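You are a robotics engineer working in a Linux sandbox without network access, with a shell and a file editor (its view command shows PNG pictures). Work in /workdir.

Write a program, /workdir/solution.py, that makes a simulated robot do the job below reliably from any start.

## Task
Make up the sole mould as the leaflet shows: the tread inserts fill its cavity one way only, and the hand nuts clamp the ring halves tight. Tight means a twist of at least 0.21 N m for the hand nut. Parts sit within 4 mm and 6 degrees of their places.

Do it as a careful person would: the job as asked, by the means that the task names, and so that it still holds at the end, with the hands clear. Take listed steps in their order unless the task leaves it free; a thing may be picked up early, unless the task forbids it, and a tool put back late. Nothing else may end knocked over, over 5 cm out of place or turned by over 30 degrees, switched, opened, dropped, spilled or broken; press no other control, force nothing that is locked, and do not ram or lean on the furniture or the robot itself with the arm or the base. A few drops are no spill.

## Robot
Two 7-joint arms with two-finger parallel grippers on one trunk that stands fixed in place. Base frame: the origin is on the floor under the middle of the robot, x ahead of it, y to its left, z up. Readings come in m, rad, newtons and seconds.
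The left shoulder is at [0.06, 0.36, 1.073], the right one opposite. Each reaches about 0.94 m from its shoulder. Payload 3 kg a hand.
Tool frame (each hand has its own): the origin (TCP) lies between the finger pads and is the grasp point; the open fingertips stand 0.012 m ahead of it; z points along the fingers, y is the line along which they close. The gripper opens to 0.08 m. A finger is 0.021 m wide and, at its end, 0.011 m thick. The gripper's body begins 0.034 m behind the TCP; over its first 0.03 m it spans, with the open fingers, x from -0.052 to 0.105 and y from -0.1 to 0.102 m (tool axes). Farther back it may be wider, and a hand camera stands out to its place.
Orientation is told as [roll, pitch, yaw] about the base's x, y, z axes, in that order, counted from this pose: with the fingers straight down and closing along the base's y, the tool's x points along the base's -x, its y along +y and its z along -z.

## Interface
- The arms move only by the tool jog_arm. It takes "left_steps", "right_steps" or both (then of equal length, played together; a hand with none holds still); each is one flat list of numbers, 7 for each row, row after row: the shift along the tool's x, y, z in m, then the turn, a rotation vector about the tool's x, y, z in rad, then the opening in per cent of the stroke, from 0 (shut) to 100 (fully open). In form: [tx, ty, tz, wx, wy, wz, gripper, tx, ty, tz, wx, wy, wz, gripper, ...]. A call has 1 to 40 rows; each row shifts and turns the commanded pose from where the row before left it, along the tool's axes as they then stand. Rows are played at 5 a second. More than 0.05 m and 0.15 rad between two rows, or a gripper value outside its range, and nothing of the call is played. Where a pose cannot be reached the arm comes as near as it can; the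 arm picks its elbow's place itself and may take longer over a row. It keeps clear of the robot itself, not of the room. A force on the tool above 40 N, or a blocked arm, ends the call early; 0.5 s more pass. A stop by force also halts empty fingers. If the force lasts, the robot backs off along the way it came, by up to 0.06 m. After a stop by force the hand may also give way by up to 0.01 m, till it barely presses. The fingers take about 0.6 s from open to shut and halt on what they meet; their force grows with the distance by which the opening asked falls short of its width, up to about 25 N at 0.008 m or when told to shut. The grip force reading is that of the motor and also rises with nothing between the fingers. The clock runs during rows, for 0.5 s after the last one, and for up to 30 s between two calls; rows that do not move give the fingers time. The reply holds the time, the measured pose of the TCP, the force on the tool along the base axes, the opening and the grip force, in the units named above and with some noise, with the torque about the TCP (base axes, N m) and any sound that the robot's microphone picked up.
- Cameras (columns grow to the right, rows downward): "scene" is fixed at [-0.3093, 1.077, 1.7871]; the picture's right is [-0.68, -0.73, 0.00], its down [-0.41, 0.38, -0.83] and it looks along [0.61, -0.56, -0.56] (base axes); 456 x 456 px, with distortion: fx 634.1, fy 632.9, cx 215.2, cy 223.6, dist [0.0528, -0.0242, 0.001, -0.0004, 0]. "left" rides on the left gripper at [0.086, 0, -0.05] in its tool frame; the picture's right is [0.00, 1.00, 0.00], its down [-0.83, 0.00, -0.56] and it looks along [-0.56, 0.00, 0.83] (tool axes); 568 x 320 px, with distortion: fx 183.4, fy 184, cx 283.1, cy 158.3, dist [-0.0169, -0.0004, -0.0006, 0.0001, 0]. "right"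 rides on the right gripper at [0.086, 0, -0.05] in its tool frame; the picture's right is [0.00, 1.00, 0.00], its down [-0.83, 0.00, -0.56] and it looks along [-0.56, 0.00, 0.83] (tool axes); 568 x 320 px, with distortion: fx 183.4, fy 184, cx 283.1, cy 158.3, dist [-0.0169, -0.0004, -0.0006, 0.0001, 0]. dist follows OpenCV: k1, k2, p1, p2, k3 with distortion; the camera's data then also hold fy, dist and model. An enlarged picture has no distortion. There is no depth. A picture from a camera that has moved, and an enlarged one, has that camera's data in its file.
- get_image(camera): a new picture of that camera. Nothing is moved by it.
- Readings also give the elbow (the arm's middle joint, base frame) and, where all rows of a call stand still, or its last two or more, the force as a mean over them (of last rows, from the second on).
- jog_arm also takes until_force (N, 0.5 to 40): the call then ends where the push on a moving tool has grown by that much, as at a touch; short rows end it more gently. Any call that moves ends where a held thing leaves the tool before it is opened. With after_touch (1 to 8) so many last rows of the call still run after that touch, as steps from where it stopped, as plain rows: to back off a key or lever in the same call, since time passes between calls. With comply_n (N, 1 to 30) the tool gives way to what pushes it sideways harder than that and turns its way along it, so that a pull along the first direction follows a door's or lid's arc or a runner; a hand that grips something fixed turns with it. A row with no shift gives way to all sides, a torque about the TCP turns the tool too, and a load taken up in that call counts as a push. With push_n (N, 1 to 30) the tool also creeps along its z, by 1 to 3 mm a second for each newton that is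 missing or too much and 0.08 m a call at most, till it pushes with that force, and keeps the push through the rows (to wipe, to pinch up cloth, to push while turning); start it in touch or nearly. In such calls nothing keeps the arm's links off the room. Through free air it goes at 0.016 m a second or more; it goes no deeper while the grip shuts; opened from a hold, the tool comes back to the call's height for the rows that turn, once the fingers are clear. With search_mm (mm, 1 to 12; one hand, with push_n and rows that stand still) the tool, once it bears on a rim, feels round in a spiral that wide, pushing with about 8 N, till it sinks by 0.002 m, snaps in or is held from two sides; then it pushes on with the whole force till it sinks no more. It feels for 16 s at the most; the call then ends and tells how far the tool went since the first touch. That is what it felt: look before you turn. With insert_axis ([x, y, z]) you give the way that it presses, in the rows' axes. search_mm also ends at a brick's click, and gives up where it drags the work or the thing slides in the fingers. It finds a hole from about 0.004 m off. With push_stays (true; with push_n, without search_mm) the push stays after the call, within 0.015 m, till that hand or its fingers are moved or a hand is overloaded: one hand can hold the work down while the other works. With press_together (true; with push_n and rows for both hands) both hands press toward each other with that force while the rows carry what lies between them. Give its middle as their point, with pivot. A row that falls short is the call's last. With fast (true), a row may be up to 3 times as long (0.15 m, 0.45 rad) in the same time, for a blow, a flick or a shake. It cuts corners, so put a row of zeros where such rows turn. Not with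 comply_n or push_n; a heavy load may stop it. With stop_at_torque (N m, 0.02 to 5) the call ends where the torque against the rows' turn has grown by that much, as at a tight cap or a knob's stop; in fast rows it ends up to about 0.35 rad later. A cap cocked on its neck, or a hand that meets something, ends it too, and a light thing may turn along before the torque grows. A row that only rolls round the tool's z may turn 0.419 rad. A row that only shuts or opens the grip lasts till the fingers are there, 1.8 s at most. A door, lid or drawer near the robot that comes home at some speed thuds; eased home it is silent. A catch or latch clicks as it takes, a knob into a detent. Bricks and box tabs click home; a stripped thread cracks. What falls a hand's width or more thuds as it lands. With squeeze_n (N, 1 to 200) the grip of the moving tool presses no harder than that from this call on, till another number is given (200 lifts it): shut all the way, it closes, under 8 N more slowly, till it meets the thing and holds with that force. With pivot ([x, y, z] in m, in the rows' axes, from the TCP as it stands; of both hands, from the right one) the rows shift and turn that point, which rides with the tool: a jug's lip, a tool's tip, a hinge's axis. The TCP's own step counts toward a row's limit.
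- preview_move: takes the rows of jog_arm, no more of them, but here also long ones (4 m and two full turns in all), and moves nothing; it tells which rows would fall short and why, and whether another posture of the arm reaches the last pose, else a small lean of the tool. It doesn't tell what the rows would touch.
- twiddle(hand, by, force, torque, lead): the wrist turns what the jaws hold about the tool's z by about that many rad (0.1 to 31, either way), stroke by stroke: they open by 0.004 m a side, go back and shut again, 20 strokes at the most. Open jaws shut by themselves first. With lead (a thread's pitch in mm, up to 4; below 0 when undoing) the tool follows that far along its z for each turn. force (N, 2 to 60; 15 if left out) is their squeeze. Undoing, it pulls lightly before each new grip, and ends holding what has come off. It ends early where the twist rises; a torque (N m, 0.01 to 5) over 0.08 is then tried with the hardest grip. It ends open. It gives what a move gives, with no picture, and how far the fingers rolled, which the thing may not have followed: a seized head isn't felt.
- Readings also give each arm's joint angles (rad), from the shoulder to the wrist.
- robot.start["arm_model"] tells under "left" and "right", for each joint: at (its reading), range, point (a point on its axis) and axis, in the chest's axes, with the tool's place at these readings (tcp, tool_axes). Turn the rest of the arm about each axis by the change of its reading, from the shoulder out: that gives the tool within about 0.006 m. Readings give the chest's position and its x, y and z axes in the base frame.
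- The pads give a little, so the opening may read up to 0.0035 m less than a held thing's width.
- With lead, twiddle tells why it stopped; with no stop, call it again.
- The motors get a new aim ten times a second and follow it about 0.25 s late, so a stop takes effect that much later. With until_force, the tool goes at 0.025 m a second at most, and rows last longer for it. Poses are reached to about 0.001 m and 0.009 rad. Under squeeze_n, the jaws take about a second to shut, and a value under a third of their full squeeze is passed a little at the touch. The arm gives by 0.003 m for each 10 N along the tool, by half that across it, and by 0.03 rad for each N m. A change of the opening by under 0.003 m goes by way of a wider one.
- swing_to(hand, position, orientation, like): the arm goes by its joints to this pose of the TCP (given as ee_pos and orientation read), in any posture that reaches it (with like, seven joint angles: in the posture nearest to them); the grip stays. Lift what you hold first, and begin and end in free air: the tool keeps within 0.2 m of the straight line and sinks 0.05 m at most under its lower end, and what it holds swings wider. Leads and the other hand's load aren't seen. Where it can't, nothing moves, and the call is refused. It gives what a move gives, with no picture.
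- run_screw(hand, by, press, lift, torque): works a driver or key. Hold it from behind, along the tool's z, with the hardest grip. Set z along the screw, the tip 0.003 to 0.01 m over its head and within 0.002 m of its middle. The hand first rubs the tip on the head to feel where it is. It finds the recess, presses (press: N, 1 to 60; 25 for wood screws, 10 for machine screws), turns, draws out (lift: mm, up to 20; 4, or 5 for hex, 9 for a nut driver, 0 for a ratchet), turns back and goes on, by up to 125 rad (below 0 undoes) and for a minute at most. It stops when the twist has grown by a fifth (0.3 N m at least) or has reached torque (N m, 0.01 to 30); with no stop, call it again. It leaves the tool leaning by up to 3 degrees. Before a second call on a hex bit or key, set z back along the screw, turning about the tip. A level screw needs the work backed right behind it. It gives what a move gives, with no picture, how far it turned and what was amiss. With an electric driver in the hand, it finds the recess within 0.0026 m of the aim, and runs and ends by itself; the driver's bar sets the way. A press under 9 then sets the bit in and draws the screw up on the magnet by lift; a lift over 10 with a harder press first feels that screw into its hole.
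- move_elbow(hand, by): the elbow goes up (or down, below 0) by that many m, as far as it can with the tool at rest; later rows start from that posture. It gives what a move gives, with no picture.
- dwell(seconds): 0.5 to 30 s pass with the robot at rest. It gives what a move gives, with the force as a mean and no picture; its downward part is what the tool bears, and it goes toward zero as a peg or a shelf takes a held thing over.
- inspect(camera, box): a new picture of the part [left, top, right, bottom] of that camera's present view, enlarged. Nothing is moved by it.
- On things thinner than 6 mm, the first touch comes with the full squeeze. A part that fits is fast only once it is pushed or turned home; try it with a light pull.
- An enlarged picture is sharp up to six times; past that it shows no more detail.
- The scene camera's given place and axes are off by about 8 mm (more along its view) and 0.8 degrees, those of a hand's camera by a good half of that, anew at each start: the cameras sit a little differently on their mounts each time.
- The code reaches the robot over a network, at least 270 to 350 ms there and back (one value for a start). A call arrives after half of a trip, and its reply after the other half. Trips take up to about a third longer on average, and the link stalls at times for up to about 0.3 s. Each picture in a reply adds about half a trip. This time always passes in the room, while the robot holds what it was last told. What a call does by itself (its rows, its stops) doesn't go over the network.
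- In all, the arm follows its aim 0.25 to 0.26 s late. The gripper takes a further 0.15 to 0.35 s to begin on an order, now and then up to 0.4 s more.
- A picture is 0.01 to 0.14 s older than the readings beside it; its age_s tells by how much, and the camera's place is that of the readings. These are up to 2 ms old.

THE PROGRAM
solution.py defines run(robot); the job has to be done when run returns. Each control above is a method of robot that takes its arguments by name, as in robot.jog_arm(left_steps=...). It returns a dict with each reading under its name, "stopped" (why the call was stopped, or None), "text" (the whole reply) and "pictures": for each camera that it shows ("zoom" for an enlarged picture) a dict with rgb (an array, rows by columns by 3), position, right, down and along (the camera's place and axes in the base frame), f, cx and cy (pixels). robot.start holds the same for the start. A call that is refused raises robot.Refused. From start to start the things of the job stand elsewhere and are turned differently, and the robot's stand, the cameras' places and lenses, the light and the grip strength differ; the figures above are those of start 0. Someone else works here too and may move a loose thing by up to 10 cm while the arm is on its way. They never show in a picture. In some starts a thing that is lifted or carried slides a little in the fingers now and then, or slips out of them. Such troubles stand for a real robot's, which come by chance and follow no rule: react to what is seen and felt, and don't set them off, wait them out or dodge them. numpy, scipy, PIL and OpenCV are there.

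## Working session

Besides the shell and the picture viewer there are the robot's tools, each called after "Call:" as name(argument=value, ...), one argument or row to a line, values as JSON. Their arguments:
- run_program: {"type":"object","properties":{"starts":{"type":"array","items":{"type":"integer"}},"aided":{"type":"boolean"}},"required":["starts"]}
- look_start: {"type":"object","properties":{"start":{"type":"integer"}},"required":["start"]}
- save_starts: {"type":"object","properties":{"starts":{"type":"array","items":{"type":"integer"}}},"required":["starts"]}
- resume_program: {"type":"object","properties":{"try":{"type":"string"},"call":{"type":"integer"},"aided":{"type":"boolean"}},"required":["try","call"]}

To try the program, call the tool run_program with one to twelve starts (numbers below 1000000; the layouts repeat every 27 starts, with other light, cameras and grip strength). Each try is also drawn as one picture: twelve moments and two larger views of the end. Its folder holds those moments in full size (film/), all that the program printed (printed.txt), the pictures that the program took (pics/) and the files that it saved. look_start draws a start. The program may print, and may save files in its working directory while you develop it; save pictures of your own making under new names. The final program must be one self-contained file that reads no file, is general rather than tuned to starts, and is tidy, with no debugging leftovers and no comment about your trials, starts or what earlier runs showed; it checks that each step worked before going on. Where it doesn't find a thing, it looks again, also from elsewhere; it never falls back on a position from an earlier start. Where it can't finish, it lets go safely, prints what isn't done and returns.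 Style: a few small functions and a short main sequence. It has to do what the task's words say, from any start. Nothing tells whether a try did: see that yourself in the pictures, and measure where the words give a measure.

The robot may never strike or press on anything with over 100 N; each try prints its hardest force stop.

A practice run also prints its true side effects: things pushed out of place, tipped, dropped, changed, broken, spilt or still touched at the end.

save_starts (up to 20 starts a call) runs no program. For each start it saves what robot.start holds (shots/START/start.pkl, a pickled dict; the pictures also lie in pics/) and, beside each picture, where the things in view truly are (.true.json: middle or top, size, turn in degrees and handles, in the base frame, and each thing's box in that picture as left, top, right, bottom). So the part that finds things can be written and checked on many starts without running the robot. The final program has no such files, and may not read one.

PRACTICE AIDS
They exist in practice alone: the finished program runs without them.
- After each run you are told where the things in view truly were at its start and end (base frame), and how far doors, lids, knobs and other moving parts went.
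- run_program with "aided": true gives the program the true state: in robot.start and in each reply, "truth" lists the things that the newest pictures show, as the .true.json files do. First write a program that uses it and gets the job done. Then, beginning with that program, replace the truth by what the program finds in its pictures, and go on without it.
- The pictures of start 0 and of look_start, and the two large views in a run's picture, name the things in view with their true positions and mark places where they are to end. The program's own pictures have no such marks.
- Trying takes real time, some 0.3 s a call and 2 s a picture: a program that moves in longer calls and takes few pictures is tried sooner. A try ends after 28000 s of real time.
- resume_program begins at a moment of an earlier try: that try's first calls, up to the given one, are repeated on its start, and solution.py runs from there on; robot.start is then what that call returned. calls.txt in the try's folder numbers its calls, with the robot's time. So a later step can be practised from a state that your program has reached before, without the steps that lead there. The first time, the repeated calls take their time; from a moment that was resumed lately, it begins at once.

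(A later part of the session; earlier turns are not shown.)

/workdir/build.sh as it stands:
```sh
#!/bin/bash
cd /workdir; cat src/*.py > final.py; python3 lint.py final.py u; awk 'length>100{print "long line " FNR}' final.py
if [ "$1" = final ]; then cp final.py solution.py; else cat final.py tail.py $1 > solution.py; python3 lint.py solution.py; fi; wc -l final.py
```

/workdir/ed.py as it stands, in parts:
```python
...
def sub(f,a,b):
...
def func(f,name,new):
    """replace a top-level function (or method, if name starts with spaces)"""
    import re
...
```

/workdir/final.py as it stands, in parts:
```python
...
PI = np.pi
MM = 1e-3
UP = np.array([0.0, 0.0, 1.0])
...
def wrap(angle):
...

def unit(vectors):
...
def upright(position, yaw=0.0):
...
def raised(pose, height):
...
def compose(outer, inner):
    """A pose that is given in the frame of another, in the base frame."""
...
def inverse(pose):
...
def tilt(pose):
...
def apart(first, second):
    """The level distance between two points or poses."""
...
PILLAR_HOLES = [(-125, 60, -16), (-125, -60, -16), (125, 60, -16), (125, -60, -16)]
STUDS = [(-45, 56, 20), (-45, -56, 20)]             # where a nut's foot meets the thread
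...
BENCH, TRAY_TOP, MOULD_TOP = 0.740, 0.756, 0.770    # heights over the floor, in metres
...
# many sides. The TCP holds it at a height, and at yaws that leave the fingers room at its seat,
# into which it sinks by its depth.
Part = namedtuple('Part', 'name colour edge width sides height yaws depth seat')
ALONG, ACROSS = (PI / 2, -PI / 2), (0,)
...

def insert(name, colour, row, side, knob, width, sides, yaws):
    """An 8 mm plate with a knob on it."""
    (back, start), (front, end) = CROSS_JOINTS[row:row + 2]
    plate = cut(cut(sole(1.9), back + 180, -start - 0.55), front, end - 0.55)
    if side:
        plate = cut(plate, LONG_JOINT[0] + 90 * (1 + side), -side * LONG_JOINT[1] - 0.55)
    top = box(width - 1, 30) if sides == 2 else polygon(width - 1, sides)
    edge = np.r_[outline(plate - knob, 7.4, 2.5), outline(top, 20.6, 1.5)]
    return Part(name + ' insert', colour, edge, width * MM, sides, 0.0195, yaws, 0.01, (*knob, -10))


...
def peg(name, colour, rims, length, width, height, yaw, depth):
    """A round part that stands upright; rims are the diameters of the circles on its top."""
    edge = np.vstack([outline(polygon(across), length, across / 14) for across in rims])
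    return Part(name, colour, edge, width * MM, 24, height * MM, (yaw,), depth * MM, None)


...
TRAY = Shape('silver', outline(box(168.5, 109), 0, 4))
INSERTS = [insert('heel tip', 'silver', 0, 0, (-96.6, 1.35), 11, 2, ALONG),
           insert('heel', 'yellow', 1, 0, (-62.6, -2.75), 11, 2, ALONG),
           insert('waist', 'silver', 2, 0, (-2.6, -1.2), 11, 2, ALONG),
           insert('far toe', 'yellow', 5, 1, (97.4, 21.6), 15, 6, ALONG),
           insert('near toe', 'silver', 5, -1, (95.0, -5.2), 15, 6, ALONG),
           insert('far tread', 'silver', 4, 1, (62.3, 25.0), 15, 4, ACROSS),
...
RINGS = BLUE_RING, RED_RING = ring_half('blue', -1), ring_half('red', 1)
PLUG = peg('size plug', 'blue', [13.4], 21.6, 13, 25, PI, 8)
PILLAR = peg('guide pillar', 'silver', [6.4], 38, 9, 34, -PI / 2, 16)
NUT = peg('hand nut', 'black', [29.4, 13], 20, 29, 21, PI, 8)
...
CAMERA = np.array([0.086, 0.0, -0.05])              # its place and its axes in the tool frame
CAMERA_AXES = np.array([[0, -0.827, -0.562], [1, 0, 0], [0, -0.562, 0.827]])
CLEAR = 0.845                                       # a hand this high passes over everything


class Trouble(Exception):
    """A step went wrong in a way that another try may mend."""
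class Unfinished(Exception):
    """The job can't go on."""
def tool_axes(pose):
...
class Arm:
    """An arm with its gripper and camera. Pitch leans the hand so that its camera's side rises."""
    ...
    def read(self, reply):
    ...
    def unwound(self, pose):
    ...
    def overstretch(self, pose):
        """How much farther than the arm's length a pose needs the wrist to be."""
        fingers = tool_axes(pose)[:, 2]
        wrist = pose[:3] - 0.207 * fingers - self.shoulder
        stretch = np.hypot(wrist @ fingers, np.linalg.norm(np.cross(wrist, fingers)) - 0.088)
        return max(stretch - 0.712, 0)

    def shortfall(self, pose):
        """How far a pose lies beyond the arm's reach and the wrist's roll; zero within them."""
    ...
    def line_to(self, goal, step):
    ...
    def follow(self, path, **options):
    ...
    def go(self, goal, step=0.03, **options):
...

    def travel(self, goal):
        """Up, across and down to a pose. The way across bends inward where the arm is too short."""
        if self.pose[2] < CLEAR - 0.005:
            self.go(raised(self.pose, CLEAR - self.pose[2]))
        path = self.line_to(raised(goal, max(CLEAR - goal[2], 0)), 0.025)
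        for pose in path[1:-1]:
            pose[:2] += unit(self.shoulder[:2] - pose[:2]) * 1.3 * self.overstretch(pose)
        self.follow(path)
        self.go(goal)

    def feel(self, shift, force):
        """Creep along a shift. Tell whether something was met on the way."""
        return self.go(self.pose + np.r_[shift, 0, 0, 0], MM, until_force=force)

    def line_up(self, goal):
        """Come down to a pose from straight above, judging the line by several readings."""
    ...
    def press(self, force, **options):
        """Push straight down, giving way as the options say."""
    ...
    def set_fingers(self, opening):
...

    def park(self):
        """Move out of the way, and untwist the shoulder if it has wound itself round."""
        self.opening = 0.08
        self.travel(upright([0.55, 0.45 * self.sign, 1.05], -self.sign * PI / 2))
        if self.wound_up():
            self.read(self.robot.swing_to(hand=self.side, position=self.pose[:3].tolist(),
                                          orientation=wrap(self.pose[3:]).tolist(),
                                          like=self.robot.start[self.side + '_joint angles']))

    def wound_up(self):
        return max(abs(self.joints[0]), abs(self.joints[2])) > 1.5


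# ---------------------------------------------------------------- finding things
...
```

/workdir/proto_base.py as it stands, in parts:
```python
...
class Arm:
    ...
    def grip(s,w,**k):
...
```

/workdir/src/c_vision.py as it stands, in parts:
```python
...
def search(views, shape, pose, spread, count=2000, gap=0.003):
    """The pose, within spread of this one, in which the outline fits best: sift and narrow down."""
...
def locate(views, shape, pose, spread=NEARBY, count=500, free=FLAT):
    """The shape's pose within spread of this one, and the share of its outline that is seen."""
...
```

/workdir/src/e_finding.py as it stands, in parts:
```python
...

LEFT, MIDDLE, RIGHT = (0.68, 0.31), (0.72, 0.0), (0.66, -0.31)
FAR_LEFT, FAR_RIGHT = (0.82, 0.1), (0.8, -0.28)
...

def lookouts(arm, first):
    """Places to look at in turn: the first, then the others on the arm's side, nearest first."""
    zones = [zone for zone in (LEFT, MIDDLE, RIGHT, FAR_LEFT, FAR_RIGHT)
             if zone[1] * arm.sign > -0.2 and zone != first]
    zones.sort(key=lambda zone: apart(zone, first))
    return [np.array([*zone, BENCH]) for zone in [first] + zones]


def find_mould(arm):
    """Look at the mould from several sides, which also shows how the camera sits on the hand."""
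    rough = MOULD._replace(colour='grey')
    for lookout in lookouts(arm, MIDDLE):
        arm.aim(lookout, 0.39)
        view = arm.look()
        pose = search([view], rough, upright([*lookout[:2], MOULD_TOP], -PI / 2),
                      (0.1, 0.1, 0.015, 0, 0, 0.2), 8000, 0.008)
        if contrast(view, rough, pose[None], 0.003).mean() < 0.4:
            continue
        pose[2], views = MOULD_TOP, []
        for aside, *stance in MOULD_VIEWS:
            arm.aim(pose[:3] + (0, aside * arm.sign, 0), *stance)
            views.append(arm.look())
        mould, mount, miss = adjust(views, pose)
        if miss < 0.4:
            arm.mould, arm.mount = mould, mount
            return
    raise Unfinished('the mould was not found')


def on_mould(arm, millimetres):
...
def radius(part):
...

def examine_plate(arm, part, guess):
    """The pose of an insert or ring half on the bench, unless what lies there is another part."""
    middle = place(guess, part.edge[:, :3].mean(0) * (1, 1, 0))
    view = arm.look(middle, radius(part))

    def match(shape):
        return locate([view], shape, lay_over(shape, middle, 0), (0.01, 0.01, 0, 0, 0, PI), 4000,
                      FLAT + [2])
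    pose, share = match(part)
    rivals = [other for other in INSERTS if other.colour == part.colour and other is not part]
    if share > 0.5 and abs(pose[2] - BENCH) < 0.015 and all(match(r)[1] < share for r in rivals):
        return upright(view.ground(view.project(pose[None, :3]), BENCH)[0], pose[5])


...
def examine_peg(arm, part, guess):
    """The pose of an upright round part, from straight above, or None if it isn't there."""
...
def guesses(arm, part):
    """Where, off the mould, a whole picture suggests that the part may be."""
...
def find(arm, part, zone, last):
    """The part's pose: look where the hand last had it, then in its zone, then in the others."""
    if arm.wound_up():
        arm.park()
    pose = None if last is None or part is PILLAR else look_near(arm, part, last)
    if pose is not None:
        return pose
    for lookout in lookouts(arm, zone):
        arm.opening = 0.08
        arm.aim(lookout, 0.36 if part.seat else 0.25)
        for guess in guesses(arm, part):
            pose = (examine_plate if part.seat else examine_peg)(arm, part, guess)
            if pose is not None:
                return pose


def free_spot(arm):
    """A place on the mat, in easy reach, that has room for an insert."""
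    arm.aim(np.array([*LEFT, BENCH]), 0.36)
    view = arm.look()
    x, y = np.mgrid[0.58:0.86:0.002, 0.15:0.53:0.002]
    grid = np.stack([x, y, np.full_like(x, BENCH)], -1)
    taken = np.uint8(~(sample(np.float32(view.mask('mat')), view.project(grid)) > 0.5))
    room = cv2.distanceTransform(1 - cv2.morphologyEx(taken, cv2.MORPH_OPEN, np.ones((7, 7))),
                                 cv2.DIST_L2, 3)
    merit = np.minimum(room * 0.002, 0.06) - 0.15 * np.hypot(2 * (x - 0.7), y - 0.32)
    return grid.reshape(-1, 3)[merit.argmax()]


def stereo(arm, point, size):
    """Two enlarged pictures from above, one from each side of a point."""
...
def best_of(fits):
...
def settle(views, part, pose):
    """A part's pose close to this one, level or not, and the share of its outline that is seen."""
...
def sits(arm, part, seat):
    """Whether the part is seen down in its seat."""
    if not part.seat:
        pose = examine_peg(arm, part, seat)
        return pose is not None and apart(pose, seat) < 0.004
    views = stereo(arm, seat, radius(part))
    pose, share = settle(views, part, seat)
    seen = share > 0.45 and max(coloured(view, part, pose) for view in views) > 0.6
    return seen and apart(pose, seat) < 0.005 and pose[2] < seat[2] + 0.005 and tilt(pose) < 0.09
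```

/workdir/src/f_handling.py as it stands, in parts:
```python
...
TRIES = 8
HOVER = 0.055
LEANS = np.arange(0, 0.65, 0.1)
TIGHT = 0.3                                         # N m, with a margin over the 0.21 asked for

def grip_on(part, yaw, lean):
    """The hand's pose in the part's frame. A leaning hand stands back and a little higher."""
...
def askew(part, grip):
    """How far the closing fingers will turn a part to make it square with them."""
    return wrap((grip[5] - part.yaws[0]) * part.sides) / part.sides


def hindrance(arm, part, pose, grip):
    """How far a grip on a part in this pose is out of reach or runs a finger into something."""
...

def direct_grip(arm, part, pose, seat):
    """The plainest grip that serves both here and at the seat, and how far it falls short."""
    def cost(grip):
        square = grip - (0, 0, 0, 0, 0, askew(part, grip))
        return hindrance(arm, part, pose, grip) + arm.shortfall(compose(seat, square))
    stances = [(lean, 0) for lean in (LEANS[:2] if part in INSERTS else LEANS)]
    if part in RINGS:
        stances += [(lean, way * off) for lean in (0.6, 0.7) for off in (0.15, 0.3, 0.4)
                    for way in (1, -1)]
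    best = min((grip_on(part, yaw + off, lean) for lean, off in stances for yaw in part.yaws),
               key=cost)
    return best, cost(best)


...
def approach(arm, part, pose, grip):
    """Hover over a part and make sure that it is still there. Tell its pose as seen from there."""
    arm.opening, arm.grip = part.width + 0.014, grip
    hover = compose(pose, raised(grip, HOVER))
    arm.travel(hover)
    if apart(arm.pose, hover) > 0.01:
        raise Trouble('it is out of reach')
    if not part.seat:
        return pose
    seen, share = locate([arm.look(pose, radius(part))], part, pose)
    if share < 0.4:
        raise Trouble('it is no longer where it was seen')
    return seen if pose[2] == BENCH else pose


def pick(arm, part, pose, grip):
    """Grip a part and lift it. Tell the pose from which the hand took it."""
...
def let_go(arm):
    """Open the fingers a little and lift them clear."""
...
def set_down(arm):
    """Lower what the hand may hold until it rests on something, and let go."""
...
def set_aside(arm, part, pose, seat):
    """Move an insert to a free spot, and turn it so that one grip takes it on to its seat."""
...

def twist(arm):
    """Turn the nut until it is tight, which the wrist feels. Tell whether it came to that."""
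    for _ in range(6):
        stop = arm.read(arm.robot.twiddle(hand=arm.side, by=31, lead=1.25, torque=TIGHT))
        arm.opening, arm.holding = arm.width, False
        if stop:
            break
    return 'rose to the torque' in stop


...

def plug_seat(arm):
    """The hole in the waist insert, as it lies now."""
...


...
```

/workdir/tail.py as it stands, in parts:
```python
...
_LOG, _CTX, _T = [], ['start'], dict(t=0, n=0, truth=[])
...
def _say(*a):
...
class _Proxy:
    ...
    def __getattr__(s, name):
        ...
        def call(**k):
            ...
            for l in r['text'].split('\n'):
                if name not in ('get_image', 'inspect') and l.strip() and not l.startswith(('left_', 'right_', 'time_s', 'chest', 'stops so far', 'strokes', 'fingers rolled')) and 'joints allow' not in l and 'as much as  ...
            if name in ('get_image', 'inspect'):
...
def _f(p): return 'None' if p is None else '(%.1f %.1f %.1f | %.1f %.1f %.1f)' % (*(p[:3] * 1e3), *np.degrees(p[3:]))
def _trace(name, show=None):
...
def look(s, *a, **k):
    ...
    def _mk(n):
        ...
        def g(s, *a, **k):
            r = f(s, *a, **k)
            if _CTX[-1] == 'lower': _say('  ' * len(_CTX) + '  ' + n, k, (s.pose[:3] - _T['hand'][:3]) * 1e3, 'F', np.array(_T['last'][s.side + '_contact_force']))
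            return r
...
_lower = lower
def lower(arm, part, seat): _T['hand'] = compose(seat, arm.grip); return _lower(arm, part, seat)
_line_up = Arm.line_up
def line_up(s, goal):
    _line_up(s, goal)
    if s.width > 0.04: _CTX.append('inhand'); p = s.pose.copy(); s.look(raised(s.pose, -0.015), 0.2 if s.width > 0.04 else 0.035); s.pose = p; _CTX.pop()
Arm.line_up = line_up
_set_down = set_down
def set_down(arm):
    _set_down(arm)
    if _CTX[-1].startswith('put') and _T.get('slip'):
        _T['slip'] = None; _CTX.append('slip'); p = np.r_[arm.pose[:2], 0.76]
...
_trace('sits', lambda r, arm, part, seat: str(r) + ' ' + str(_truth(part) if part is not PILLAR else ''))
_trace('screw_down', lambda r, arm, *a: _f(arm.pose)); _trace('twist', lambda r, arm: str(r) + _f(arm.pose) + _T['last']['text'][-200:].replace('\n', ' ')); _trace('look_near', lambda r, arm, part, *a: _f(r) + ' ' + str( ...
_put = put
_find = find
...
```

```bash
cd /workdir && cat > p7.py <<'EOF'
from ed import *
# ---- parts
sub(B,"""# into which it sinks by its depth.
Part = namedtuple('Part', 'name colour edge width sides height yaws depth seat')""",
"""# into which it sinks by its depth. An insert goes down on a side that is still free.
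Part = namedtuple('Part', 'name colour edge width sides height yaws depth seat free',
                  defaults=(None, None))""")
sub(B,"def insert(name, colour, row, side, knob, width, sides, yaws):","def insert(name, colour, row, side, knob, width, sides, yaws, free):")
sub(B,"    return Part(name + ' insert', colour, edge, width * MM, sides, 0.0195, yaws, 0.01, (*knob, -10))",
"    return Part(name + ' insert', colour, edge, width * MM, sides, 0.0195, yaws, 0.01, (*knob, -10),\n                np.r_[free, 0] * MM)")
sub(B,"(yaw,), depth * MM, None)","(yaw,), depth * MM)")
s=open(B).read(); a=s.index("INSERTS = ["); b=s.index("WAIST =")
open(B,'w').write(s[:a]+"""INSERTS = [insert('heel tip', 'silver', 0, 0, (-96.6, 1.35), 11, 2, ALONG, (3, 0)),
           insert('heel', 'yellow', 1, 0, (-62.6, -2.75), 11, 2, ALONG, (2.5, 0)),
           insert('waist', 'silver', 2, 0, (-2.6, -1.2), 11, 2, ALONG, (2.5, -0.3)),
           insert('far toe', 'yellow', 5, 1, (97.4, 21.6), 15, 6, ALONG, (-2.5, -2)),
           insert('near toe', 'silver', 5, -1, (95.0, -5.2), 15, 6, ALONG, (-4, -1.5)),
           insert('far tread', 'silver', 4, 1, (62.3, 25.0), 15, 4, ACROSS, (-2.5, -2)),
           insert('near tread', 'yellow', 4, -1, (62.5, -14.1), 15, 4, ACROSS, (-3, -1)),
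           insert('far ball', 'yellow', 3, 1, (26.1, 20.3), 16, 24, ACROSS, (0, -3)),
           insert('near ball', 'silver', 3, -1, (26.65, -19.2), 16, 24, ACROSS, (0, -0.5))]
"""+s[b:])
sub(B,"38, 9, 34, -PI / 2, 16)","38, 9, 34, 0.2 - PI / 2, 16)")
# ---- arm
sub(D,"CLEAR = 0.845                                       # a hand this high passes over everything\n",
"CLEAR = 0.845                                       # a hand this high passes over everything\nPOSTURE = [0, 0.4, 0, 1.9, 0, 0.85, -1.7]           # joint angles that are far from their ends\n")
sub(D,"stretch - 0.712","stretch - 0.714")
func(D,'    travel','''
    def travel(self, goal):
        """Up, across and down to a pose; tell whether the hand got there.

        The way across bends inward where the arm is too short.
        """
        if self.pose[2] < CLEAR - 0.005:
            self.go(raised(self.pose, CLEAR - self.pose[2]))
        path = self.line_to(raised(goal, max(CLEAR - goal[2], 0)), 0.025)
        for pose in path[1:-1]:
            pose[:2] += unit(self.shoulder[:2] - pose[:2]) * 1.3 * self.overstretch(pose)
        self.follow(path)
        self.go(goal)
        return np.linalg.norm((self.unwound(goal) - self.pose) * (1, 1, 1, 0.1, 0.1, 0.1)) < 0.007
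''')
func(D,'    aim','''
    def aim(self, point, height, least_lean=0.2, yaw=PI):
        """Put the camera this high above a point, leaning the hand as far as the reach demands."""
        for lean in np.arange(least_lean, 0.65, 0.05):
            pose = np.array([0, 0, 0, 0, lean, -self.sign * yaw], float)
            pose[:3] = point[:3] + UP * height - tool_axes(pose) @ CAMERA
            if not self.overstretch(pose):
                break
        self.travel(pose)
''')
func(D,'    park','''
    def park(self):
        """Move out of the way, and swing into a plain posture if the arm has wound itself up."""
        self.opening = 0.08
        self.go(raised(self.pose, max(CLEAR + 0.08 - self.pose[2], 0)))
        rest = upright([0.64, 0.47 * self.sign, 1], -self.sign * PI / 2)
        if not self.travel(rest) or self.wound_up():
            self.read(self.robot.swing_to(hand=self.side, position=rest[:3].tolist(),
                                          orientation=rest[3:].tolist(), like=POSTURE))
''')
func(D,'    wound_up','''
    def wound_up(self):
        return max(np.abs(self.joints)[[0, 2, 4]]) > 1.8 or self.joints[5] < 0
''')
# ---- finding
s=open(E).read(); a=s.index("LEFT, MIDDLE"); b=s.index("\n\ndef lookouts")
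open(E,'w').write(s[:a]+"""LEFT, MIDDLE, RIGHT = (0.75, 0.31), (0.72, 0.0), (0.69, -0.31)
FAR_LEFT, FAR_RIGHT = (0.84, 0.1), (0.82, -0.28)
# Views of the mould: the camera's place ahead of it, to the arm's side and above it; lean and yaw.
MOULD_VIEWS = [(0, 0.12, 0.2, 0.4, PI), (0, -0.12, 0.2, 0.5, PI),
               (0.045, -0.095, 0.21, 0.3, PI + 0.8), (0.11, -0.07, 0.165, 0, PI),
               (0.11, 0.12, 0.165, 0, PI), (0, 0.11, 0.165, 0, PI / 2),
               (0, 0.08, 0.27, 0.3, PI / 2), (-0.06, 0.1, 0.19, 0.3, 0),
               (-0.11, -0.11, 0.165, 0, 0), (-0.07, -0.09, 0.165, 0, -0.9)]
"""+s[b:])
sub(E,"arm.aim(lookout, 0.39)","arm.aim(lookout, 0.39, 0.45)")
sub(E,"""        for aside, *stance in MOULD_VIEWS:
            arm.aim(pose[:3] + (0, aside * arm.sign, 0), *stance)""","""        for ahead, aside, *stance in MOULD_VIEWS:
            arm.aim(pose[:3] + (ahead, aside * arm.sign, 0), *stance)""")
func(E,'find','''
def find(arm, part, zone, trail):
    """The part's pose: look where the hand may have left it, then in its zone and the others."""
    arm.opening = 0.08
    for spot in [] if part is PILLAR else trail:
        pose = look_near(arm, part, spot)
        if pose is not None:
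            return pose
    for lookout in lookouts(arm, zone):
        arm.aim(lookout, *((0.36, 0.4) if part.seat else (0.25, 0.3)))
        for guess in guesses(arm, part):
            pose = (examine_plate if part.seat else examine_peg)(arm, part, guess)
            if pose is not None:
                return pose
''')
sub(E,"    arm.aim(np.array([*LEFT, BENCH]), 0.36)","    arm.aim(np.array([*LEFT, BENCH]), 0.36, 0.4)")
sub(E,"""    rivals = [other for other in INSERTS if other.colour == part.colour and other is not part]
    if share > 0.5 and abs(pose[2] - BENCH) < 0.015 and all(match(r)[1] < share for r in rivals):""",
"""    on_bench = abs(pose[2] - BENCH) < 0.015
    if share > 0.5 and on_bench and all(match(other)[1] < share for other in rivals(part)):""")
sub(E,"def examine_plate(",'''def rivals(part):
    """The other parts for which an insert might be taken."""
    return [other for other in INSERTS
            if part in INSERTS and other.colour == part.colour and other is not part]


def examine_plate(''')
func(E,'look_near','''
def look_near(arm, part, spot):
    """The pose of a part that has come to rest near this pose, or None if it isn't there."""
    def attempt(shape, position, across, height):
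        return settle(views, shape, search(views, shape, upright(position, spot[5]),
                                           (across, across, height, slant, slant, spin), 8000))

    def closely(shape):
        return best_of([attempt(shape, position, 0.006, 0.004) for _ in range(4)])
    views = stereo(arm, spot, radius(part) + 0.035)
    slant, spin = (0.3, PI) if part in INSERTS else (0.1, 0.4) if part.seat else (0, 0)
    rough = best_of([settle(views, part, spot)]
                    + [attempt(part, spot[:3] + (x, y, 0), 0.015, 0.023)
                       for x in (-0.028, 0, 0.028) for y in (-0.028, 0, 0.028)])
    position = rough[0][:3]
    pose, share = best_of([rough, closely(part)])
    if share < 0.55 or any(closely(other)[1] > share for other in rivals(part)):
        return None
    if not part.seat:
        return examine_peg(arm, part, pose)
    flat = tilt(pose) < 0.07 and pose[2] < BENCH + 0.005
    return upright((*pose[:2], BENCH), pose[5]) if flat else pose
''')
sub(E,"    return seen and apart(pose, seat) < 0.005 and pose[2] < seat[2] + 0.005 and tilt(pose) < 0.09",
"""    level = pose[2] < seat[2] + 0.005 and tilt(pose) < 0.09
    return seen and level and apart(pose, seat) < (0.0033 if part in INSERTS else 0.004)""")
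# ---- handling
func(F,'direct_grip','''
def direct_grip(arm, part, pose, seat):
    """The plainest grip that serves both here and at the seat, and how far it falls short."""
    def cost(grip):
        return hindrance(arm, part, pose, grip) + arm.shortfall(compose(seat, grip))
    stances = [(lean, 0) for lean in (LEANS[:2] if part in INSERTS else LEANS)]
    if part in RINGS:
        stances += [(lean, way * off) for lean in (0.6, 0.7) for off in (0.15, 0.3, 0.4)
                    for way in (1, -1)]
    best = min((grip_on(part, yaw + off, lean) for lean, off in stances for yaw in part.yaws),
               key=cost)
    return best, cost(best)
''')
sub(F,'''    """How far the closing fingers will turn a part to make it square with them."""
    return wrap((grip[5] - part.yaws[0]) * part.sides) / part.sides''','''    """How far the closing fingers will turn an insert to make it square with them."""
    return wrap((grip[5] - part.yaws[0]) * part.sides) / part.sides if part in INSERTS else 0''')
sub(F,'''    arm.opening, arm.grip = part.width + 0.014, grip
    hover = compose(pose, raised(grip, HOVER))
    arm.travel(hover)
    if apart(arm.pose, hover) > 0.01:
        raise''','''    if arm.wound_up():
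        arm.park()
    arm.opening, arm.grip = part.width + 0.014, grip
    if not arm.travel(compose(pose, raised(grip, HOVER))):
        raise''')
func(F,'lower','''
def check_grip(arm, part):
    """See how a ring half really lies in the fingers."""
    view = arm.look(arm.pose, 0.2)
    pose, share = locate([view], part, compose(arm.pose, inverse(arm.grip)),
                         (0.006, 0.006, 0.006, 0.2, 0.04, 0.2), 6000, range(6))
    if share > 0.5:
        arm.grip = compose(inverse(pose), arm.pose)


def lower(arm, part, seat):
    """Lower the held part into a seat, feeling for the way in. Tell whether it went in."""
    if not arm.travel(raised(compose(seat, arm.grip), part.depth + 0.025)):
        return False
    if part in RINGS:
        check_grip(arm, part)
    hand = compose(seat, arm.grip)
    arm.line_up(raised(hand, part.depth + 0.006))
    arm.feel(-UP * (part.depth + 0.01), 5)
    for options in (dict(comply_n=1), dict(search_mm=3)):
        if arm.pose[2] > hand[2] + 0.0028:
            arm.press(14, **options)
    return arm.pose[2] < hand[2] + 0.005 and apart(arm.pose, hand) < 0.012


def slide(arm, goal):
    """Slide the held insert over the cavity's floor to a pose, as far as there is room."""
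    line = [arm.pose[:2]]
    arm.go(raised(arm.pose, MM))
    line.append(arm.pose[:2])
    arm.feel(np.r_[compose(goal, arm.grip)[:2] - np.mean(line, axis=0), 0], 4)
''')
s=open(F).read(); a=s.index("def twist("); b=s.index("def plug_seat")
open(F,'w').write(s[:a]+'''def run_down(arm):
    """Turn the nut between the fingers until the wrist feels it come tight."""
    arm.holding = False
    for _ in range(6):
        stop = arm.read(arm.robot.twiddle(hand=arm.side, by=31, lead=PITCH, torque=TIGHT + 0.05))
        if stop:
            break
    arm.opening = arm.width


def grip_nut(arm, stud):
    """Feel for a nut on the stud and grip it. Tell the height of its top, or None if it is bare."""
    arm.opening, hand = 0.014, compose(stud, grip_on(NUT, PI, 0))
    arm.travel(raised(hand, 0.025))
    arm.feel(-UP * 0.035, 3)
    top = arm.pose[2] - 0.012
    if top < stud[2] + 0.004:
        return None
    arm.go(raised(arm.pose, 0.005))
    arm.set_fingers(NUT.width + 0.014)
    arm.feel(UP * (top - arm.pose[2]), 3)
    arm.set_fingers(0)
    return top if abs(arm.width - NUT.width) < 0.003 else None


def fastened(arm, stud):
    """Whether a nut is down on the stud and tight. One that is loose or cocked is seen to."""
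    for _ in range(4):
        top = grip_nut(arm, stud)
        if top is None:
            break
        tight = arm.jog(np.tile((0, 0, 0, 0, 0, 0.01), (40, 1)), stop_at_torque=TIGHT)
        if tight and top < stud[2] + 0.018:
            let_go(arm)
            return True
        if tight:
            arm.read(arm.robot.twiddle(hand=arm.side, by=-12, lead=-PITCH, force=40))
        run_down(arm)
        let_go(arm)
    let_go(arm)
    return False


def bring(arm, part, pose, seat):
    """Take a part from its pose to its seat."""
    pose = pick(arm, part, pose, direct_grip(arm, part, pose, seat)[0])
    if not lower(arm, part, compose(seat, upright(part.free)) if part in INSERTS else seat):
        if lower(arm, part, pose):
            let_go(arm)
        raise Trouble('it did not go in')
    if part in INSERTS:
        slide(arm, compose(seat, upright(-0.2 * part.free)))
    if part is NUT:
        run_down(arm)
    let_go(arm)


def way_back(arm, source):
    """Poses on the way that the hand has come, where a part may have left it."""
    way = np.r_[source[:2] - arm.pose[:2], 0, 0, 0, 0]
    length = np.linalg.norm(way) + 1e-6
    last = upright((*arm.pose[:2], 0.763), arm.pose[5] - arm.grip[5])
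    return [last + way * back / length for back in (0, 0.06, 0.12) if back < length + 0.03]


def put(arm, part, seat, zone):
    """Put a part in its seat and check it. After any trouble, look for it anew and try again."""
    trail = []
    for _ in range(TRIES):
        pose = find(arm, part, zone, trail)
        if pose is not None:
            try:
                if part in INSERTS and direct_grip(arm, part, pose, seat)[1] > 0:
                    pose = set_aside(arm, part, pose, seat)
                bring(arm, part, pose, seat)
            except Trouble as trouble:
                print(f'{part.name}: {trouble}')
                set_down(arm)
            trail = way_back(arm, pose)
        if fastened(arm, seat) if part is NUT else sits(arm, part, seat):
            return
    raise Unfinished(f'the {part.name} ' + ('was not found' if pose is None else 'did not go in'))


'''+s[b:])
sub(F,"TIGHT = 0.3                                         # N m, with a margin over the 0.21 asked for",
"TIGHT = 0.26                                        # N m, with a margin over the 0.21 asked for\nPITCH = 1.25                                        # of the studs' thread, in mm")
# ---- tail
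sub(T,"if _CTX[-1] == 'lower': _say","if _CTX[-1].startswith('lower'): _say")
sub(T,"def lower(arm, part, seat): _T['hand'] = compose(seat, arm.grip); return _lower(arm, part, seat)",
"""def lower(arm, part, seat): _T['hand'] = compose(seat, arm.grip); return _lower(arm, part, seat)
_cg = check_grip
def check_grip(arm, part):
    old = arm.grip; seat = compose(_T['hand'], inverse(old)); _cg(arm, part); _T['hand'] = compose(seat, arm.grip)
_jog = Arm.jog
def jog(s, rows, **o):
    r = _jog(s, rows, **o)
    if 'stop_at_torque' in o: _say('      torque test', r, _f(s.pose), _T['last'][s.side + '_ft_torque'])
    return r
Arm.jog = jog""")
s=open(T).read(); a=s.index("_line_up = Arm.line_up"); b=s.index("_set_down = set_down"); open(T,'w').write(s[:a]+s[b:])
sub(T,"_trace('screw_down', lambda r, arm, *a: _f(arm.pose)); _trace('twist', lambda r, arm: str(r) + _f(arm.pose) + _T['last']['text'][-200:].replace('\\n', ' ')); ",
"_trace('run_down', lambda r, arm, *a: _f(arm.pose)); _trace('grip_nut', lambda r, arm, *a: str(r) + _f(arm.pose)); _trace('fastened', lambda r, *a: r); _trace('check_grip'); _trace('slide', lambda r, arm, goal: (arm.pose[:3] - compose(goal, arm.grip)[:3]) * 1e3); ")
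sub(T,"'stops so far', 'strokes', 'fingers rolled'))","'stops so far', 'strokes'))")
EOF
python3 p7.py && cat > x2.py <<'EOF'

def J(arm, what): _say(what, _f(arm.pose), np.round(arm.joints, 2).tolist())
def _run(robot):
    left, right = Arm(robot, 'left'), Arm(robot, 'right')
    left.park(); J(left, 'park')
    find_mould(right); J(right, 'mould')
    right.park(); J(right, 'park')
    right.aim(np.array([0.64, -0.31, 0.778]), 0.14, 0.6); J(right, 'aim')
    right.aim(np.array([0.70, -0.25, 0.778]), 0.14, 0.6); J(right, 'aim')
    _say(right.travel(np.array([0.70, -0.25, 0.85, 0, 0.5, PI]))); J(right, 'hover')
    _say(right.travel(np.array([0.70, -0.1, 0.85, 0, 0.4, PI]))); J(right, 'hover')
    right.park(); J(right, 'park')
    for foot in PILLAR_HOLES[0::2]:
        put(right, PILLAR, on_mould(right, foot), RIGHT); J(right, 'pillar')
    put(right, RED_RING, on_mould(right, RED_RING.seat), FAR_RIGHT)
    _say(fastened(right, on_mould(right, STUDS[0])))
    put(right, NUT, on_mould(right, STUDS[0]), RIGHT)
    _say(fastened(right, on_mould(right, STUDS[0])))
    right.park(); J(right, 'park')
EOF
./build.sh x2.py
```

```text
unused: ['run']
1012 final.py
```

Call:
run_program(
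  starts=[11,2],
  aided=true,
)

```text
start 11: the program ran to its end; ended at 560 s after 208 calls; force stops 0; side effects: none; picture: runs/028_start11/film.png
truly, at the start (base frame, m): heel tip insert middle [0.72, 0.326, 0.75], turned 78.0 degrees; heel insert middle [0.802, 0.253, 0.75], turned -84.0 degrees; waist insert middle [0.625, 0.424, 0.75], turned -65.0 degrees; size plug middle [0.663, -0.316, 0.767], turned -84.0 degrees; ball insert middle [0.814, 0.426, 0.75], turned -8.0 degrees; ball insert middle [0.639, 0.227, 0.75], turned -3.0 degrees; tread insert middle [0.742, 0.415, 0.75], turned -93.0 degrees; tread insert middle [0.824, 0.34, 0.75], turned 166.0 degrees; toe insert middle [0.636, 0.321, 0.75], turned -130.0 degrees; toe insert middle [0.697, 0.235, 0.75], turned -120.0 degrees; guide pillar middle [0.698, -0.249, 0.763], turned -90.0 degrees; guide pillar middle [0.698, -0.293, 0.763], turned -90.0 degrees; guide pillar middle [0.698, -0.337, 0.763], turned -90.0 degrees; guide pillar middle [0.698, -0.381, 0.763], turned -90.0 degrees; ring half middle [0.883, 0.044, 0.755], turned -118.0 degrees; ring half middle [0.795, -0.311, 0.755], turned -88.0 degrees
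truly, at the end (base frame, m): heel tip insert middle [0.72, 0.326, 0.75], turned 78.0 degrees; heel insert middle [0.802, 0.253, 0.75], turned -84.0 degrees; waist insert middle [0.625, 0.424, 0.75], turned -65.0 degrees; size plug middle [0.663, -0.316, 0.767], turned -84.0 degrees; ball insert middle [0.814, 0.426, 0.75], turned -8.0 degrees; ball insert middle [0.639, 0.227, 0.75], turned -3.0 degrees; tread insert middle [0.742, 0.415, 0.75], turned -93.0 degrees; tread insert middle [0.824, 0.34, 0.75], turned 166.0 degrees; toe insert middle [0.636, 0.321, 0.75], turned -130.0 degrees; toe insert middle [0.697, 0.235, 0.75], turned -120.0 degrees; guide pillar middle [0.751, 0.125, 0.773], turned -98.0 degrees; guide pillar middle [0.751, -0.125, 0.773], turned -80.0 degrees; guide pillar middle [0.698, -0.337, 0.763], turned -90.0 degrees; guide pillar middle [0.698, -0.381, 0.763], turned -90.0 degrees; ring half middle [0.883, 0.044, 0.755], turned -118.0 degrees; ring half middle [0.729, -0.001, 0.785], turned -90.0 degrees

start 2: the program ran to its end; ended at 548 s after 209 calls; force stops 0; side effects: none; picture: runs/028_start2/film.png
truly, at the start (base frame, m): heel tip insert middle [0.723, 0.326, 0.75], turned 70.0 degrees; heel insert middle [0.795, 0.249, 0.75], turned -82.0 degrees; waist insert middle [0.637, 0.413, 0.75], turned -65.0 degrees; size plug middle [0.649, -0.324, 0.767], turned -92.0 degrees; ball insert middle [0.866, 0.396, 0.75], turned 8.0 degrees; ball insert middle [0.605, 0.222, 0.75], turned -2.0 degrees; tread insert middle [0.729, 0.423, 0.75], turned -96.0 degrees; tread insert middle [0.888, 0.255, 0.75], turned -167.0 degrees; toe insert middle [0.61, 0.293, 0.75], turned -126.0 degrees;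 toe insert middle [0.725, 0.247, 0.75], turned -106.0 degrees; guide pillar middle [0.698, -0.249, 0.763], turned -90.0 degrees; guide pillar middle [0.698, -0.293, 0.763], turned -90.0 degrees; guide pillar middle [0.698, -0.337, 0.763], turned -90.0 degrees; guide pillar middle [0.698, -0.381, 0.763], turned -90.0 degrees; ring half middle [0.845, 0.054, 0.755], turned -76.0 degrees; ring half middle [0.863, -0.3, 0.755], turned -105.0 degrees
truly, at the end (base frame, m): heel tip insert middle [0.723, 0.326, 0.75], turned 70.0 degrees; heel insert middle [0.795, 0.249, 0.75], turned -82.0 degrees; waist insert middle [0.637, 0.413, 0.75], turned -65.0 degrees; size plug middle [0.649, -0.324, 0.767], turned -92.0 degrees; ball insert middle [0.866, 0.396, 0.75], turned 8.0 degrees; ball insert middle [0.605, 0.222, 0.75], turned -2.0 degrees; tread insert middle [0.729, 0.423, 0.75], turned -96.0 degrees; tread insert middle [0.888, 0.255, 0.75], turned -167.0 degrees; toe insert middle [0.61, 0.293, 0.75], turned -126.0 degrees; toe insert middle [0.725, 0.247, 0.75], turned -106.0 degrees; guide pillar middle [0.751, 0.125, 0.773], turned -79.0 degrees; guide pillar middle [0.751, -0.125, 0.773], turned -81.0 degrees; guide pillar middle [0.698, -0.337, 0.763], turned -90.0 degrees; guide pillar middle [0.698, -0.381, 0.763], turned -90.0 degrees; ring half middle [0.845, 0.054, 0.755], turned -76.0 degrees; ring half middle [0.729, -0.001, 0.785], turned -90.0 degrees
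```

```bash
cd /workdir && cut -c1-220 runs/028_start11/trace.txt; grep -E "park|hover|aim|SWING|torque|nut|run_down|rolled|fasten|mould" runs/028_start2/trace.txt | cut -c1-220
```

```text
   3     5 park (640.5 470.4 1001.0 | -0.1 0.3 -89.8) [-0.08, 0.2, -0.12, 2.0, 0.02, 0.94, -1.77]
  36    58     find_mould (689.9 -1.1 770.0 | 0.0 0.0 -90.2) mount [ 4.9  1.6  8.  -1.4 -3.9 -8.7]
  36    58 mould (675.1 25.7 885.4 | -0.4 -0.3 -51.5) [0.66, 0.77, -0.14, 1.41, 0.11, 0.97, 1.4]
  39    66 park (639.8 -469.3 1000.7 | -0.1 0.1 90.0) [-0.14, 0.2, -0.04, 2.01, 0.01, 0.94, -1.76]
  41    71 aim (599.9 -310.9 829.5 | -0.2 34.3 180.1) [-0.15, 0.44, 0.14, 2.15, -2.5, 0.06, -0.69]
  44    76 aim (656.6 -249.9 827.5 | -0.2 34.5 179.9) [0.2, 0.56, -0.13, 1.98, -2.12, -0.01, -0.91]
  47    80 True
  47    80 hover (699.7 -250.1 850.0 | 0.1 28.6 180.1) [0.72, 0.9, -0.85, 1.62, -2.0, -0.55, -0.66]
  48    82    !! right hand out of reach, approached as far as the arm can: row 4 (row 4: joint 5, 6 at its end (1 is at the shoulder); short by 0.006 m and 0.0 rad)
  49    82    !! right hand out of reach, approached as far as the arm can: row 1 (row 1: joint 5, 6 at its end (1 is at the shoulder); short by 0.021 m and 0.017 rad)
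  49    82 False
  49    82 hover (698.2 -167.6 852.1 | -0.1 25.9 180.1) [0.6, 0.9, -0.44, 1.3, -2.82, -0.58, 0.16]
  50    84    !! right hand out of reach, approached as far as the arm can: row 1 (row 1: joint 5, 6 at its end (1 is at the shoulder); short by 0.02 m and 0.0 rad)
  51    85    !! right hand out of reach, approached as far as the arm can: row 1 (row 1: joint 5, 6 at its end (1 is at the shoulder); short by 0.022 m and 0.105 rad)
  52    86    !! right hand out of reach, approached as far as the arm can: row 1 (row 1: joint 5, 6 at its end (1 is at the shoulder); short by 0.022 m and 0.105 rad)
  53    91    SWING [-0.1, 0.2, -0.09, 2.0, 0.02, 0.94, -1.77]
  53    91 park (639.7 -470.7 999.1 | -0.1 0.0 89.9) [-0.1, 0.2, -0.09, 2.0, 0.02, 0.94, -1.77]
  56    95         locate  (3.9 -1.4 0.0 | 0.0 0.0 -0.1) q 0.71
  59   100           locate guide pillar (-1.3 2.0 0.0 | 0.0 0.0 0.0) q 1.00
  59   100       find:guide pillar (697.3 -249.0 744.0 | 0.0 0.0 -90.1) 
  65   114         pick:guide pillar grip (0.5 -2.5 35.9 | -0.0 17.2 -78.5) short 0.7 w 8.6 askew 0.00
  81   138           feel {} [-1.5  2.  12.8] F [-0.4  2.4  0.4]
  82   141           press {'comply_n': 1} [-1.3  1.1 -1.3] F [ 0.3  0.8 14.3]
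  88   148           locate guide pillar (-1.1 0.3 0.0 | 0.0 0.0 0.0) q 1.00
  88   148       sits:guide pillar True 
  88   148     put:guide pillar DONE
  88   148 pillar (676.6 123.3 865.2 | 0.3 11.1 180.0) [0.61, 0.92, 0.12, 1.23, -0.29, 0.86, -2.3]
  91   154         locate  (4.0 -0.9 0.0 | 0.0 0.0 -0.1) q 0.90
  94   159           locate guide pillar (4.4 3.3 0.0 | 0.0 0.0 0.0) q 0.00
  97   162           locate guide pillar (-1.0 -0.4 0.0 | 0.0 0.0 0.0) q 1.00
  97   162       find:guide pillar (696.9 -294.9 744.0 | 0.0 0.0 -90.1) 
 103   176         pick:guide pillar grip (-0.1 0.6 31.2 | 0.0 0.0 -78.5) short -2.8 w 8.4 askew 0.00
 111   190           feel {} [ 0.9  2.  13.9] F [-0.5 -0.1 -0.5]
 112   194           press {'comply_n': 1} [-1.3  0.6 -1.2] F [-0.7  0.6 14.3]
 118   202           locate guide pillar (-0.4 -0.0 0.0 | 0.0 0.0 0.0) q 1.00
 118   202       sits:guide pillar True 
 118   202     put:guide pillar DONE
 118   202 pillar (674.4 -127.6 865.6 | 0.2 11.5 179.9) [0.24, 0.54, 0.13, 1.94, -0.29, 0.5, -2.55]
 122   207         examine_plate:red ring half 0.96
 122   207       find:red ring half (818.1 -327.5 740.0 | 0.0 0.0 -87.9) [([0.795, -0.311, 0.755], -88.0, 0)]
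 125   213           locate red ring half (-1.0 1.8 0.0 | 0.0 0.0 0.0) q 0.82
 130   225         pick:red ring half grip (0.0 1.4 25.5 | 0.0 0.0 -90.0) short 4.0 w 51.5 askew 0.00
 134   231             locate red ring half (0.9 1.0 0.5 | -0.7 0.3 -0.1) q 0.65
 139   247           feel {} [-0.7  2.  -0.2] F [ 0.4  0.7 -2.9]
 147   256         locate red ring half (-1.0 -0.6 -0.2 | -0.1 -0.1 -0.4) q 0.63
 147   256       sits:red ring half True [([0.728, 0.0, 0.785], -90.0, 0)]
 147   256     put:red ring half DONE
 150   271       grip_nut None(744.6 46.8 798.9 | -0.5 -0.1 90.1)
 152   274     fastened False
 152   274 False
 158   283           locate hand nut (-1.5 -0.4 0.0 | 0.0 0.0 0.0) q 0.88
 158   283       find:hand nut (632.1 -358.0 756.0 | 0.0 0.0 -90.0) []
 164   298         pick:hand nut grip (1.1 0.0 19.1 | 0.0 0.0 180.0) short -1.9 w 28.7 askew 0.00
 180   322           feel {} [0.8 0.5 1. ] F [-0.2  2.1 -0.4]
 181   391    !! fingers rolled: 18.675
 182   458    !! fingers rolled: 15.533
 183   505    !! fingers rolled: 4.102
 183   505    !! stopped: the twist at the wrist rose to the torque asked for
 183   505         run_down (747.1 44.3 804.0 | -0.5 0.0 112.0)
 192   525         grip_nut 0.8033(745.8 42.4 802.9 | 0.2 0.1 90.1)
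 193   526    !! stopped in row 3 (right hand): the torque grew by the amount asked; the commanded pose is now the measured one
 193   526       torque test True (745.8 42.4 802.9 | 0.0 -0.2 89.4) [-0.11, 0.29, -0.13]
 195   530       fastened True
 195   530     put:hand nut DONE
 202   547       grip_nut 0.8019(745.6 45.8 802.5 | 0.1 0.1 90.0)
 203   548    !! stopped in row 3 (right hand): the torque grew by the amount asked; the commanded pose is now the measured one
 203   548       torque test True (745.6 45.8 802.5 | 0.3 0.2 89.3) [0.12, -0.24, 0.07]
 205   552     fastened True
 205   552 True
 208   560 park (641.4 -470.8 998.6 | 0.0 0.1 90.0) [-0.29, 0.2, 0.1, 2.0, -0.03, 0.94, -1.74]
   3     6 park (638.8 470.9 1000.5 | 0.3 0.1 -90.2) [-0.08, 0.19, -0.11, 2.01, 0.02, 0.93, -1.78]
  36    56     find_mould (690.1 0.8 770.0 | 0.0 0.0 -89.9) mount [-0.6 -1.2 -1.1 -1.7 15.8  2.5]
  36    56 mould (672.9 29.8 884.2 | -0.4 0.1 -51.3) [0.72, 0.77, -0.2, 1.42, 0.17, 0.97, 1.37]
  39    65 park (638.7 -470.2 1000.7 | -0.1 -0.1 90.0) [-0.08, 0.2, -0.12, 2.0, 0.03, 0.94, -1.78]
  41    70 aim (595.5 -308.8 827.7 | -0.3 34.5 180.2) [-0.14, 0.44, 0.14, 2.16, -2.55, 0.07, -0.64]
  44    74 aim (656.6 -251.6 830.2 | 0.5 34.3 180.4) [0.27, 0.57, -0.22, 1.96, -2.14, -0.05, -0.87]
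  47    77 hover (700.0 -251.1 848.4 | 0.0 28.9 180.1) [0.72, 0.9, -0.85, 1.63, -1.98, -0.54, -0.69]
  49    80 hover (697.8 -171.0 852.2 | -0.2 25.9 180.1) [0.58, 0.9, -0.42, 1.3, -2.85, -0.57, 0.17]
  53    88    SWING [-0.11, 0.2, -0.08, 2.0, 0.02, 0.94, -1.77]
  53    88 park (639.4 -469.1 1000.6 | -0.3 0.3 90.2) [-0.11, 0.2, -0.08, 2.0, 0.02, 0.94, -1.77]
 150   256       grip_nut None(746.7 46.7 799.6 | 0.1 0.1 90.0)
 152   258     fastened False
 158   267           locate hand nut (0.1 1.3 0.0 | 0.0 0.0 0.0) q 0.86
 158   267       find:hand nut (641.0 -272.6 756.0 | 0.0 0.0 -90.0) []
 164   283         pick:hand nut grip (1.3 0.0 18.8 | 0.0 0.0 180.0) short -2.2 w 28.8 askew 0.00
 182   374    !! fingers rolled: 18.675
 183   439    !! fingers rolled: 15.533
 184   478    !! fingers rolled: 4.677
 184   478    !! stopped: the twist at the wrist rose to the torque asked for
 184   478         run_down (746.8 46.0 802.8 | 0.2 -0.1 14.4)
 193   500         grip_nut 0.8021(746.5 46.0 800.9 | -0.1 0.0 90.1)
 194   508    !! stopped in row 26 (right hand): the torque grew by the amount asked; the commanded pose is now the measured one
 194   508       torque test True (745.4 45.0 800.4 | -0.2 -0.2 76.4) [0.14, -0.02, 0.08]
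 196   511       fastened True
 196   511     put:hand nut DONE
 203   529       grip_nut 0.8016(745.8 47.6 800.6 | 0.0 -0.1 90.4)
 204   537    !! stopped in row 28 (right hand): the torque grew by the amount asked; the commanded pose is now the measured one
 204   537       torque test True (745.3 48.9 799.3 | 0.1 -0.4 75.2) [-0.12, -0.42, 0.09]
 206   540     fastened True
 209   548 park (640.0 -469.4 1000.7 | 0.2 -0.1 90.0) [-0.28, 0.2, 0.1, 2.0, -0.02, 0.95, -1.74]
```

```bash
cd /workdir && sed -n '190,196p' runs/028_start2/calls.txt | cut -c1-150; cat > x3.py <<'EOF'

def _run(robot):
    robot.start['pictures'] = robot.get_image(camera='right')['pictures']
    arm = Arm(robot, 'right'); arm.opening = 0
    def T(w):
        r = robot.jog_arm(right_steps=[0, 0, 0, 0, 0, w, 0] + [0, 0, 0, 0, 0, 0, 0] * 5)
        _say(w, 'yaw %.3f' % r['right_orientation'][2], r['right_ft_torque'], r['right_contact_force'], r['right_gripper_width'], r['right_finger_force'], [t for t in r.get('truth', []) if 'nut' in t['name']])
    T(0)
    for _ in range(8): T(0.005)
    for _ in range(30): T(0.025)
    T(-0.01)
    r = robot.twiddle(hand='right', by=31, lead=1.25, torque=0.31); _say(r['text'])
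    r = robot.twiddle(hand='right', by=31, lead=1.25, torque=0.31, force=60); _say(r['text'])
    r = robot.twiddle(hand='right', by=-12, lead=-1.25, force=60, torque=0.6); _say(r['text'])
    r = robot.twiddle(hand='right', by=-31, lead=-1.25, force=30); _say(r['text'])
    r = robot.twiddle(hand='right', by=-31, lead=-1.25, force=30); _say(r['text'])
EOF
./build.sh x3.py
```

```text
190 491.8 s jog_arm
191 493.2 s jog_arm
192 497.6 s jog_arm
193 499.6 s jog_arm
194 507.7 s jog_arm
195 509.8 s jog_arm
196 511.1 s jog_arm
unused: ['run']
1012 final.py
```

Call:
resume_program(
  try="028_start2",
  call=193,
  aided=true,
)

```text
start 2: the program ran to its end; ended at 821 s after 46 calls; force stops 0; side effects: md nut0 is still touched; picture: runs/029_start2/film.png
truly, at the start (base frame, m): heel tip insert middle [0.723, 0.326, 0.75], turned 70.0 degrees; heel insert middle [0.795, 0.249, 0.75], turned -82.0 degrees; waist insert middle [0.637, 0.413, 0.75], turned -65.0 degrees; size plug middle [0.649, -0.324, 0.767], turned -92.0 degrees; ball insert middle [0.866, 0.396, 0.75], turned 8.0 degrees; ball insert middle [0.605, 0.222, 0.75], turned -2.0 degrees; tread insert middle [0.729, 0.423, 0.75], turned -96.0 degrees; tread insert middle [0.888, 0.255, 0.75], turned -167.0 degrees; toe insert middle [0.61, 0.293, 0.75], turned -126.0 degrees; toe insert middle [0.725, 0.247, 0.75], turned -106.0 degrees; guide pillar middle [0.698, -0.249, 0.763], turned -90.0 degrees; guide pillar middle [0.698, -0.293, 0.763], turned -90.0 degrees; guide pillar middle [0.698, -0.337, 0.763], turned -90.0 degrees; guide pillar middle [0.698, -0.381, 0.763], turned -90.0 degrees; ring half middle [0.845, 0.054, 0.755], turned -76.0 degrees; ring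 half middle [0.863, -0.3, 0.755], turned -105.0 degrees
truly, at the end (base frame, m): heel tip insert middle [0.723, 0.326, 0.75], turned 70.0 degrees; heel insert middle [0.795, 0.249, 0.75], turned -82.0 degrees; waist insert middle [0.637, 0.413, 0.75], turned -65.0 degrees; size plug middle [0.649, -0.324, 0.767], turned -92.0 degrees; ball insert middle [0.866, 0.396, 0.75], turned 8.0 degrees; ball insert middle [0.605, 0.222, 0.75], turned -2.0 degrees; tread insert middle [0.729, 0.423, 0.75], turned -96.0 degrees; tread insert middle [0.888, 0.255, 0.75], turned -167.0 degrees; toe insert middle [0.61, 0.293, 0.75], turned -126.0 degrees; toe insert middle [0.725, 0.247, 0.75], turned -106.0 degrees; guide pillar middle [0.75, 0.125, 0.773], turned -79.0 degrees; guide pillar middle [0.75, -0.126, 0.773], turned -93.0 degrees; guide pillar middle [0.698, -0.337, 0.763], turned -90.0 degrees; guide pillar middle [0.698, -0.381, 0.763], turned -90.0 degrees; ring half middle [0.845, 0.054, 0.755], turned -76.0 degrees; ring half middle [0.728, -0.001, 0.785], turned -90.0 degrees
```

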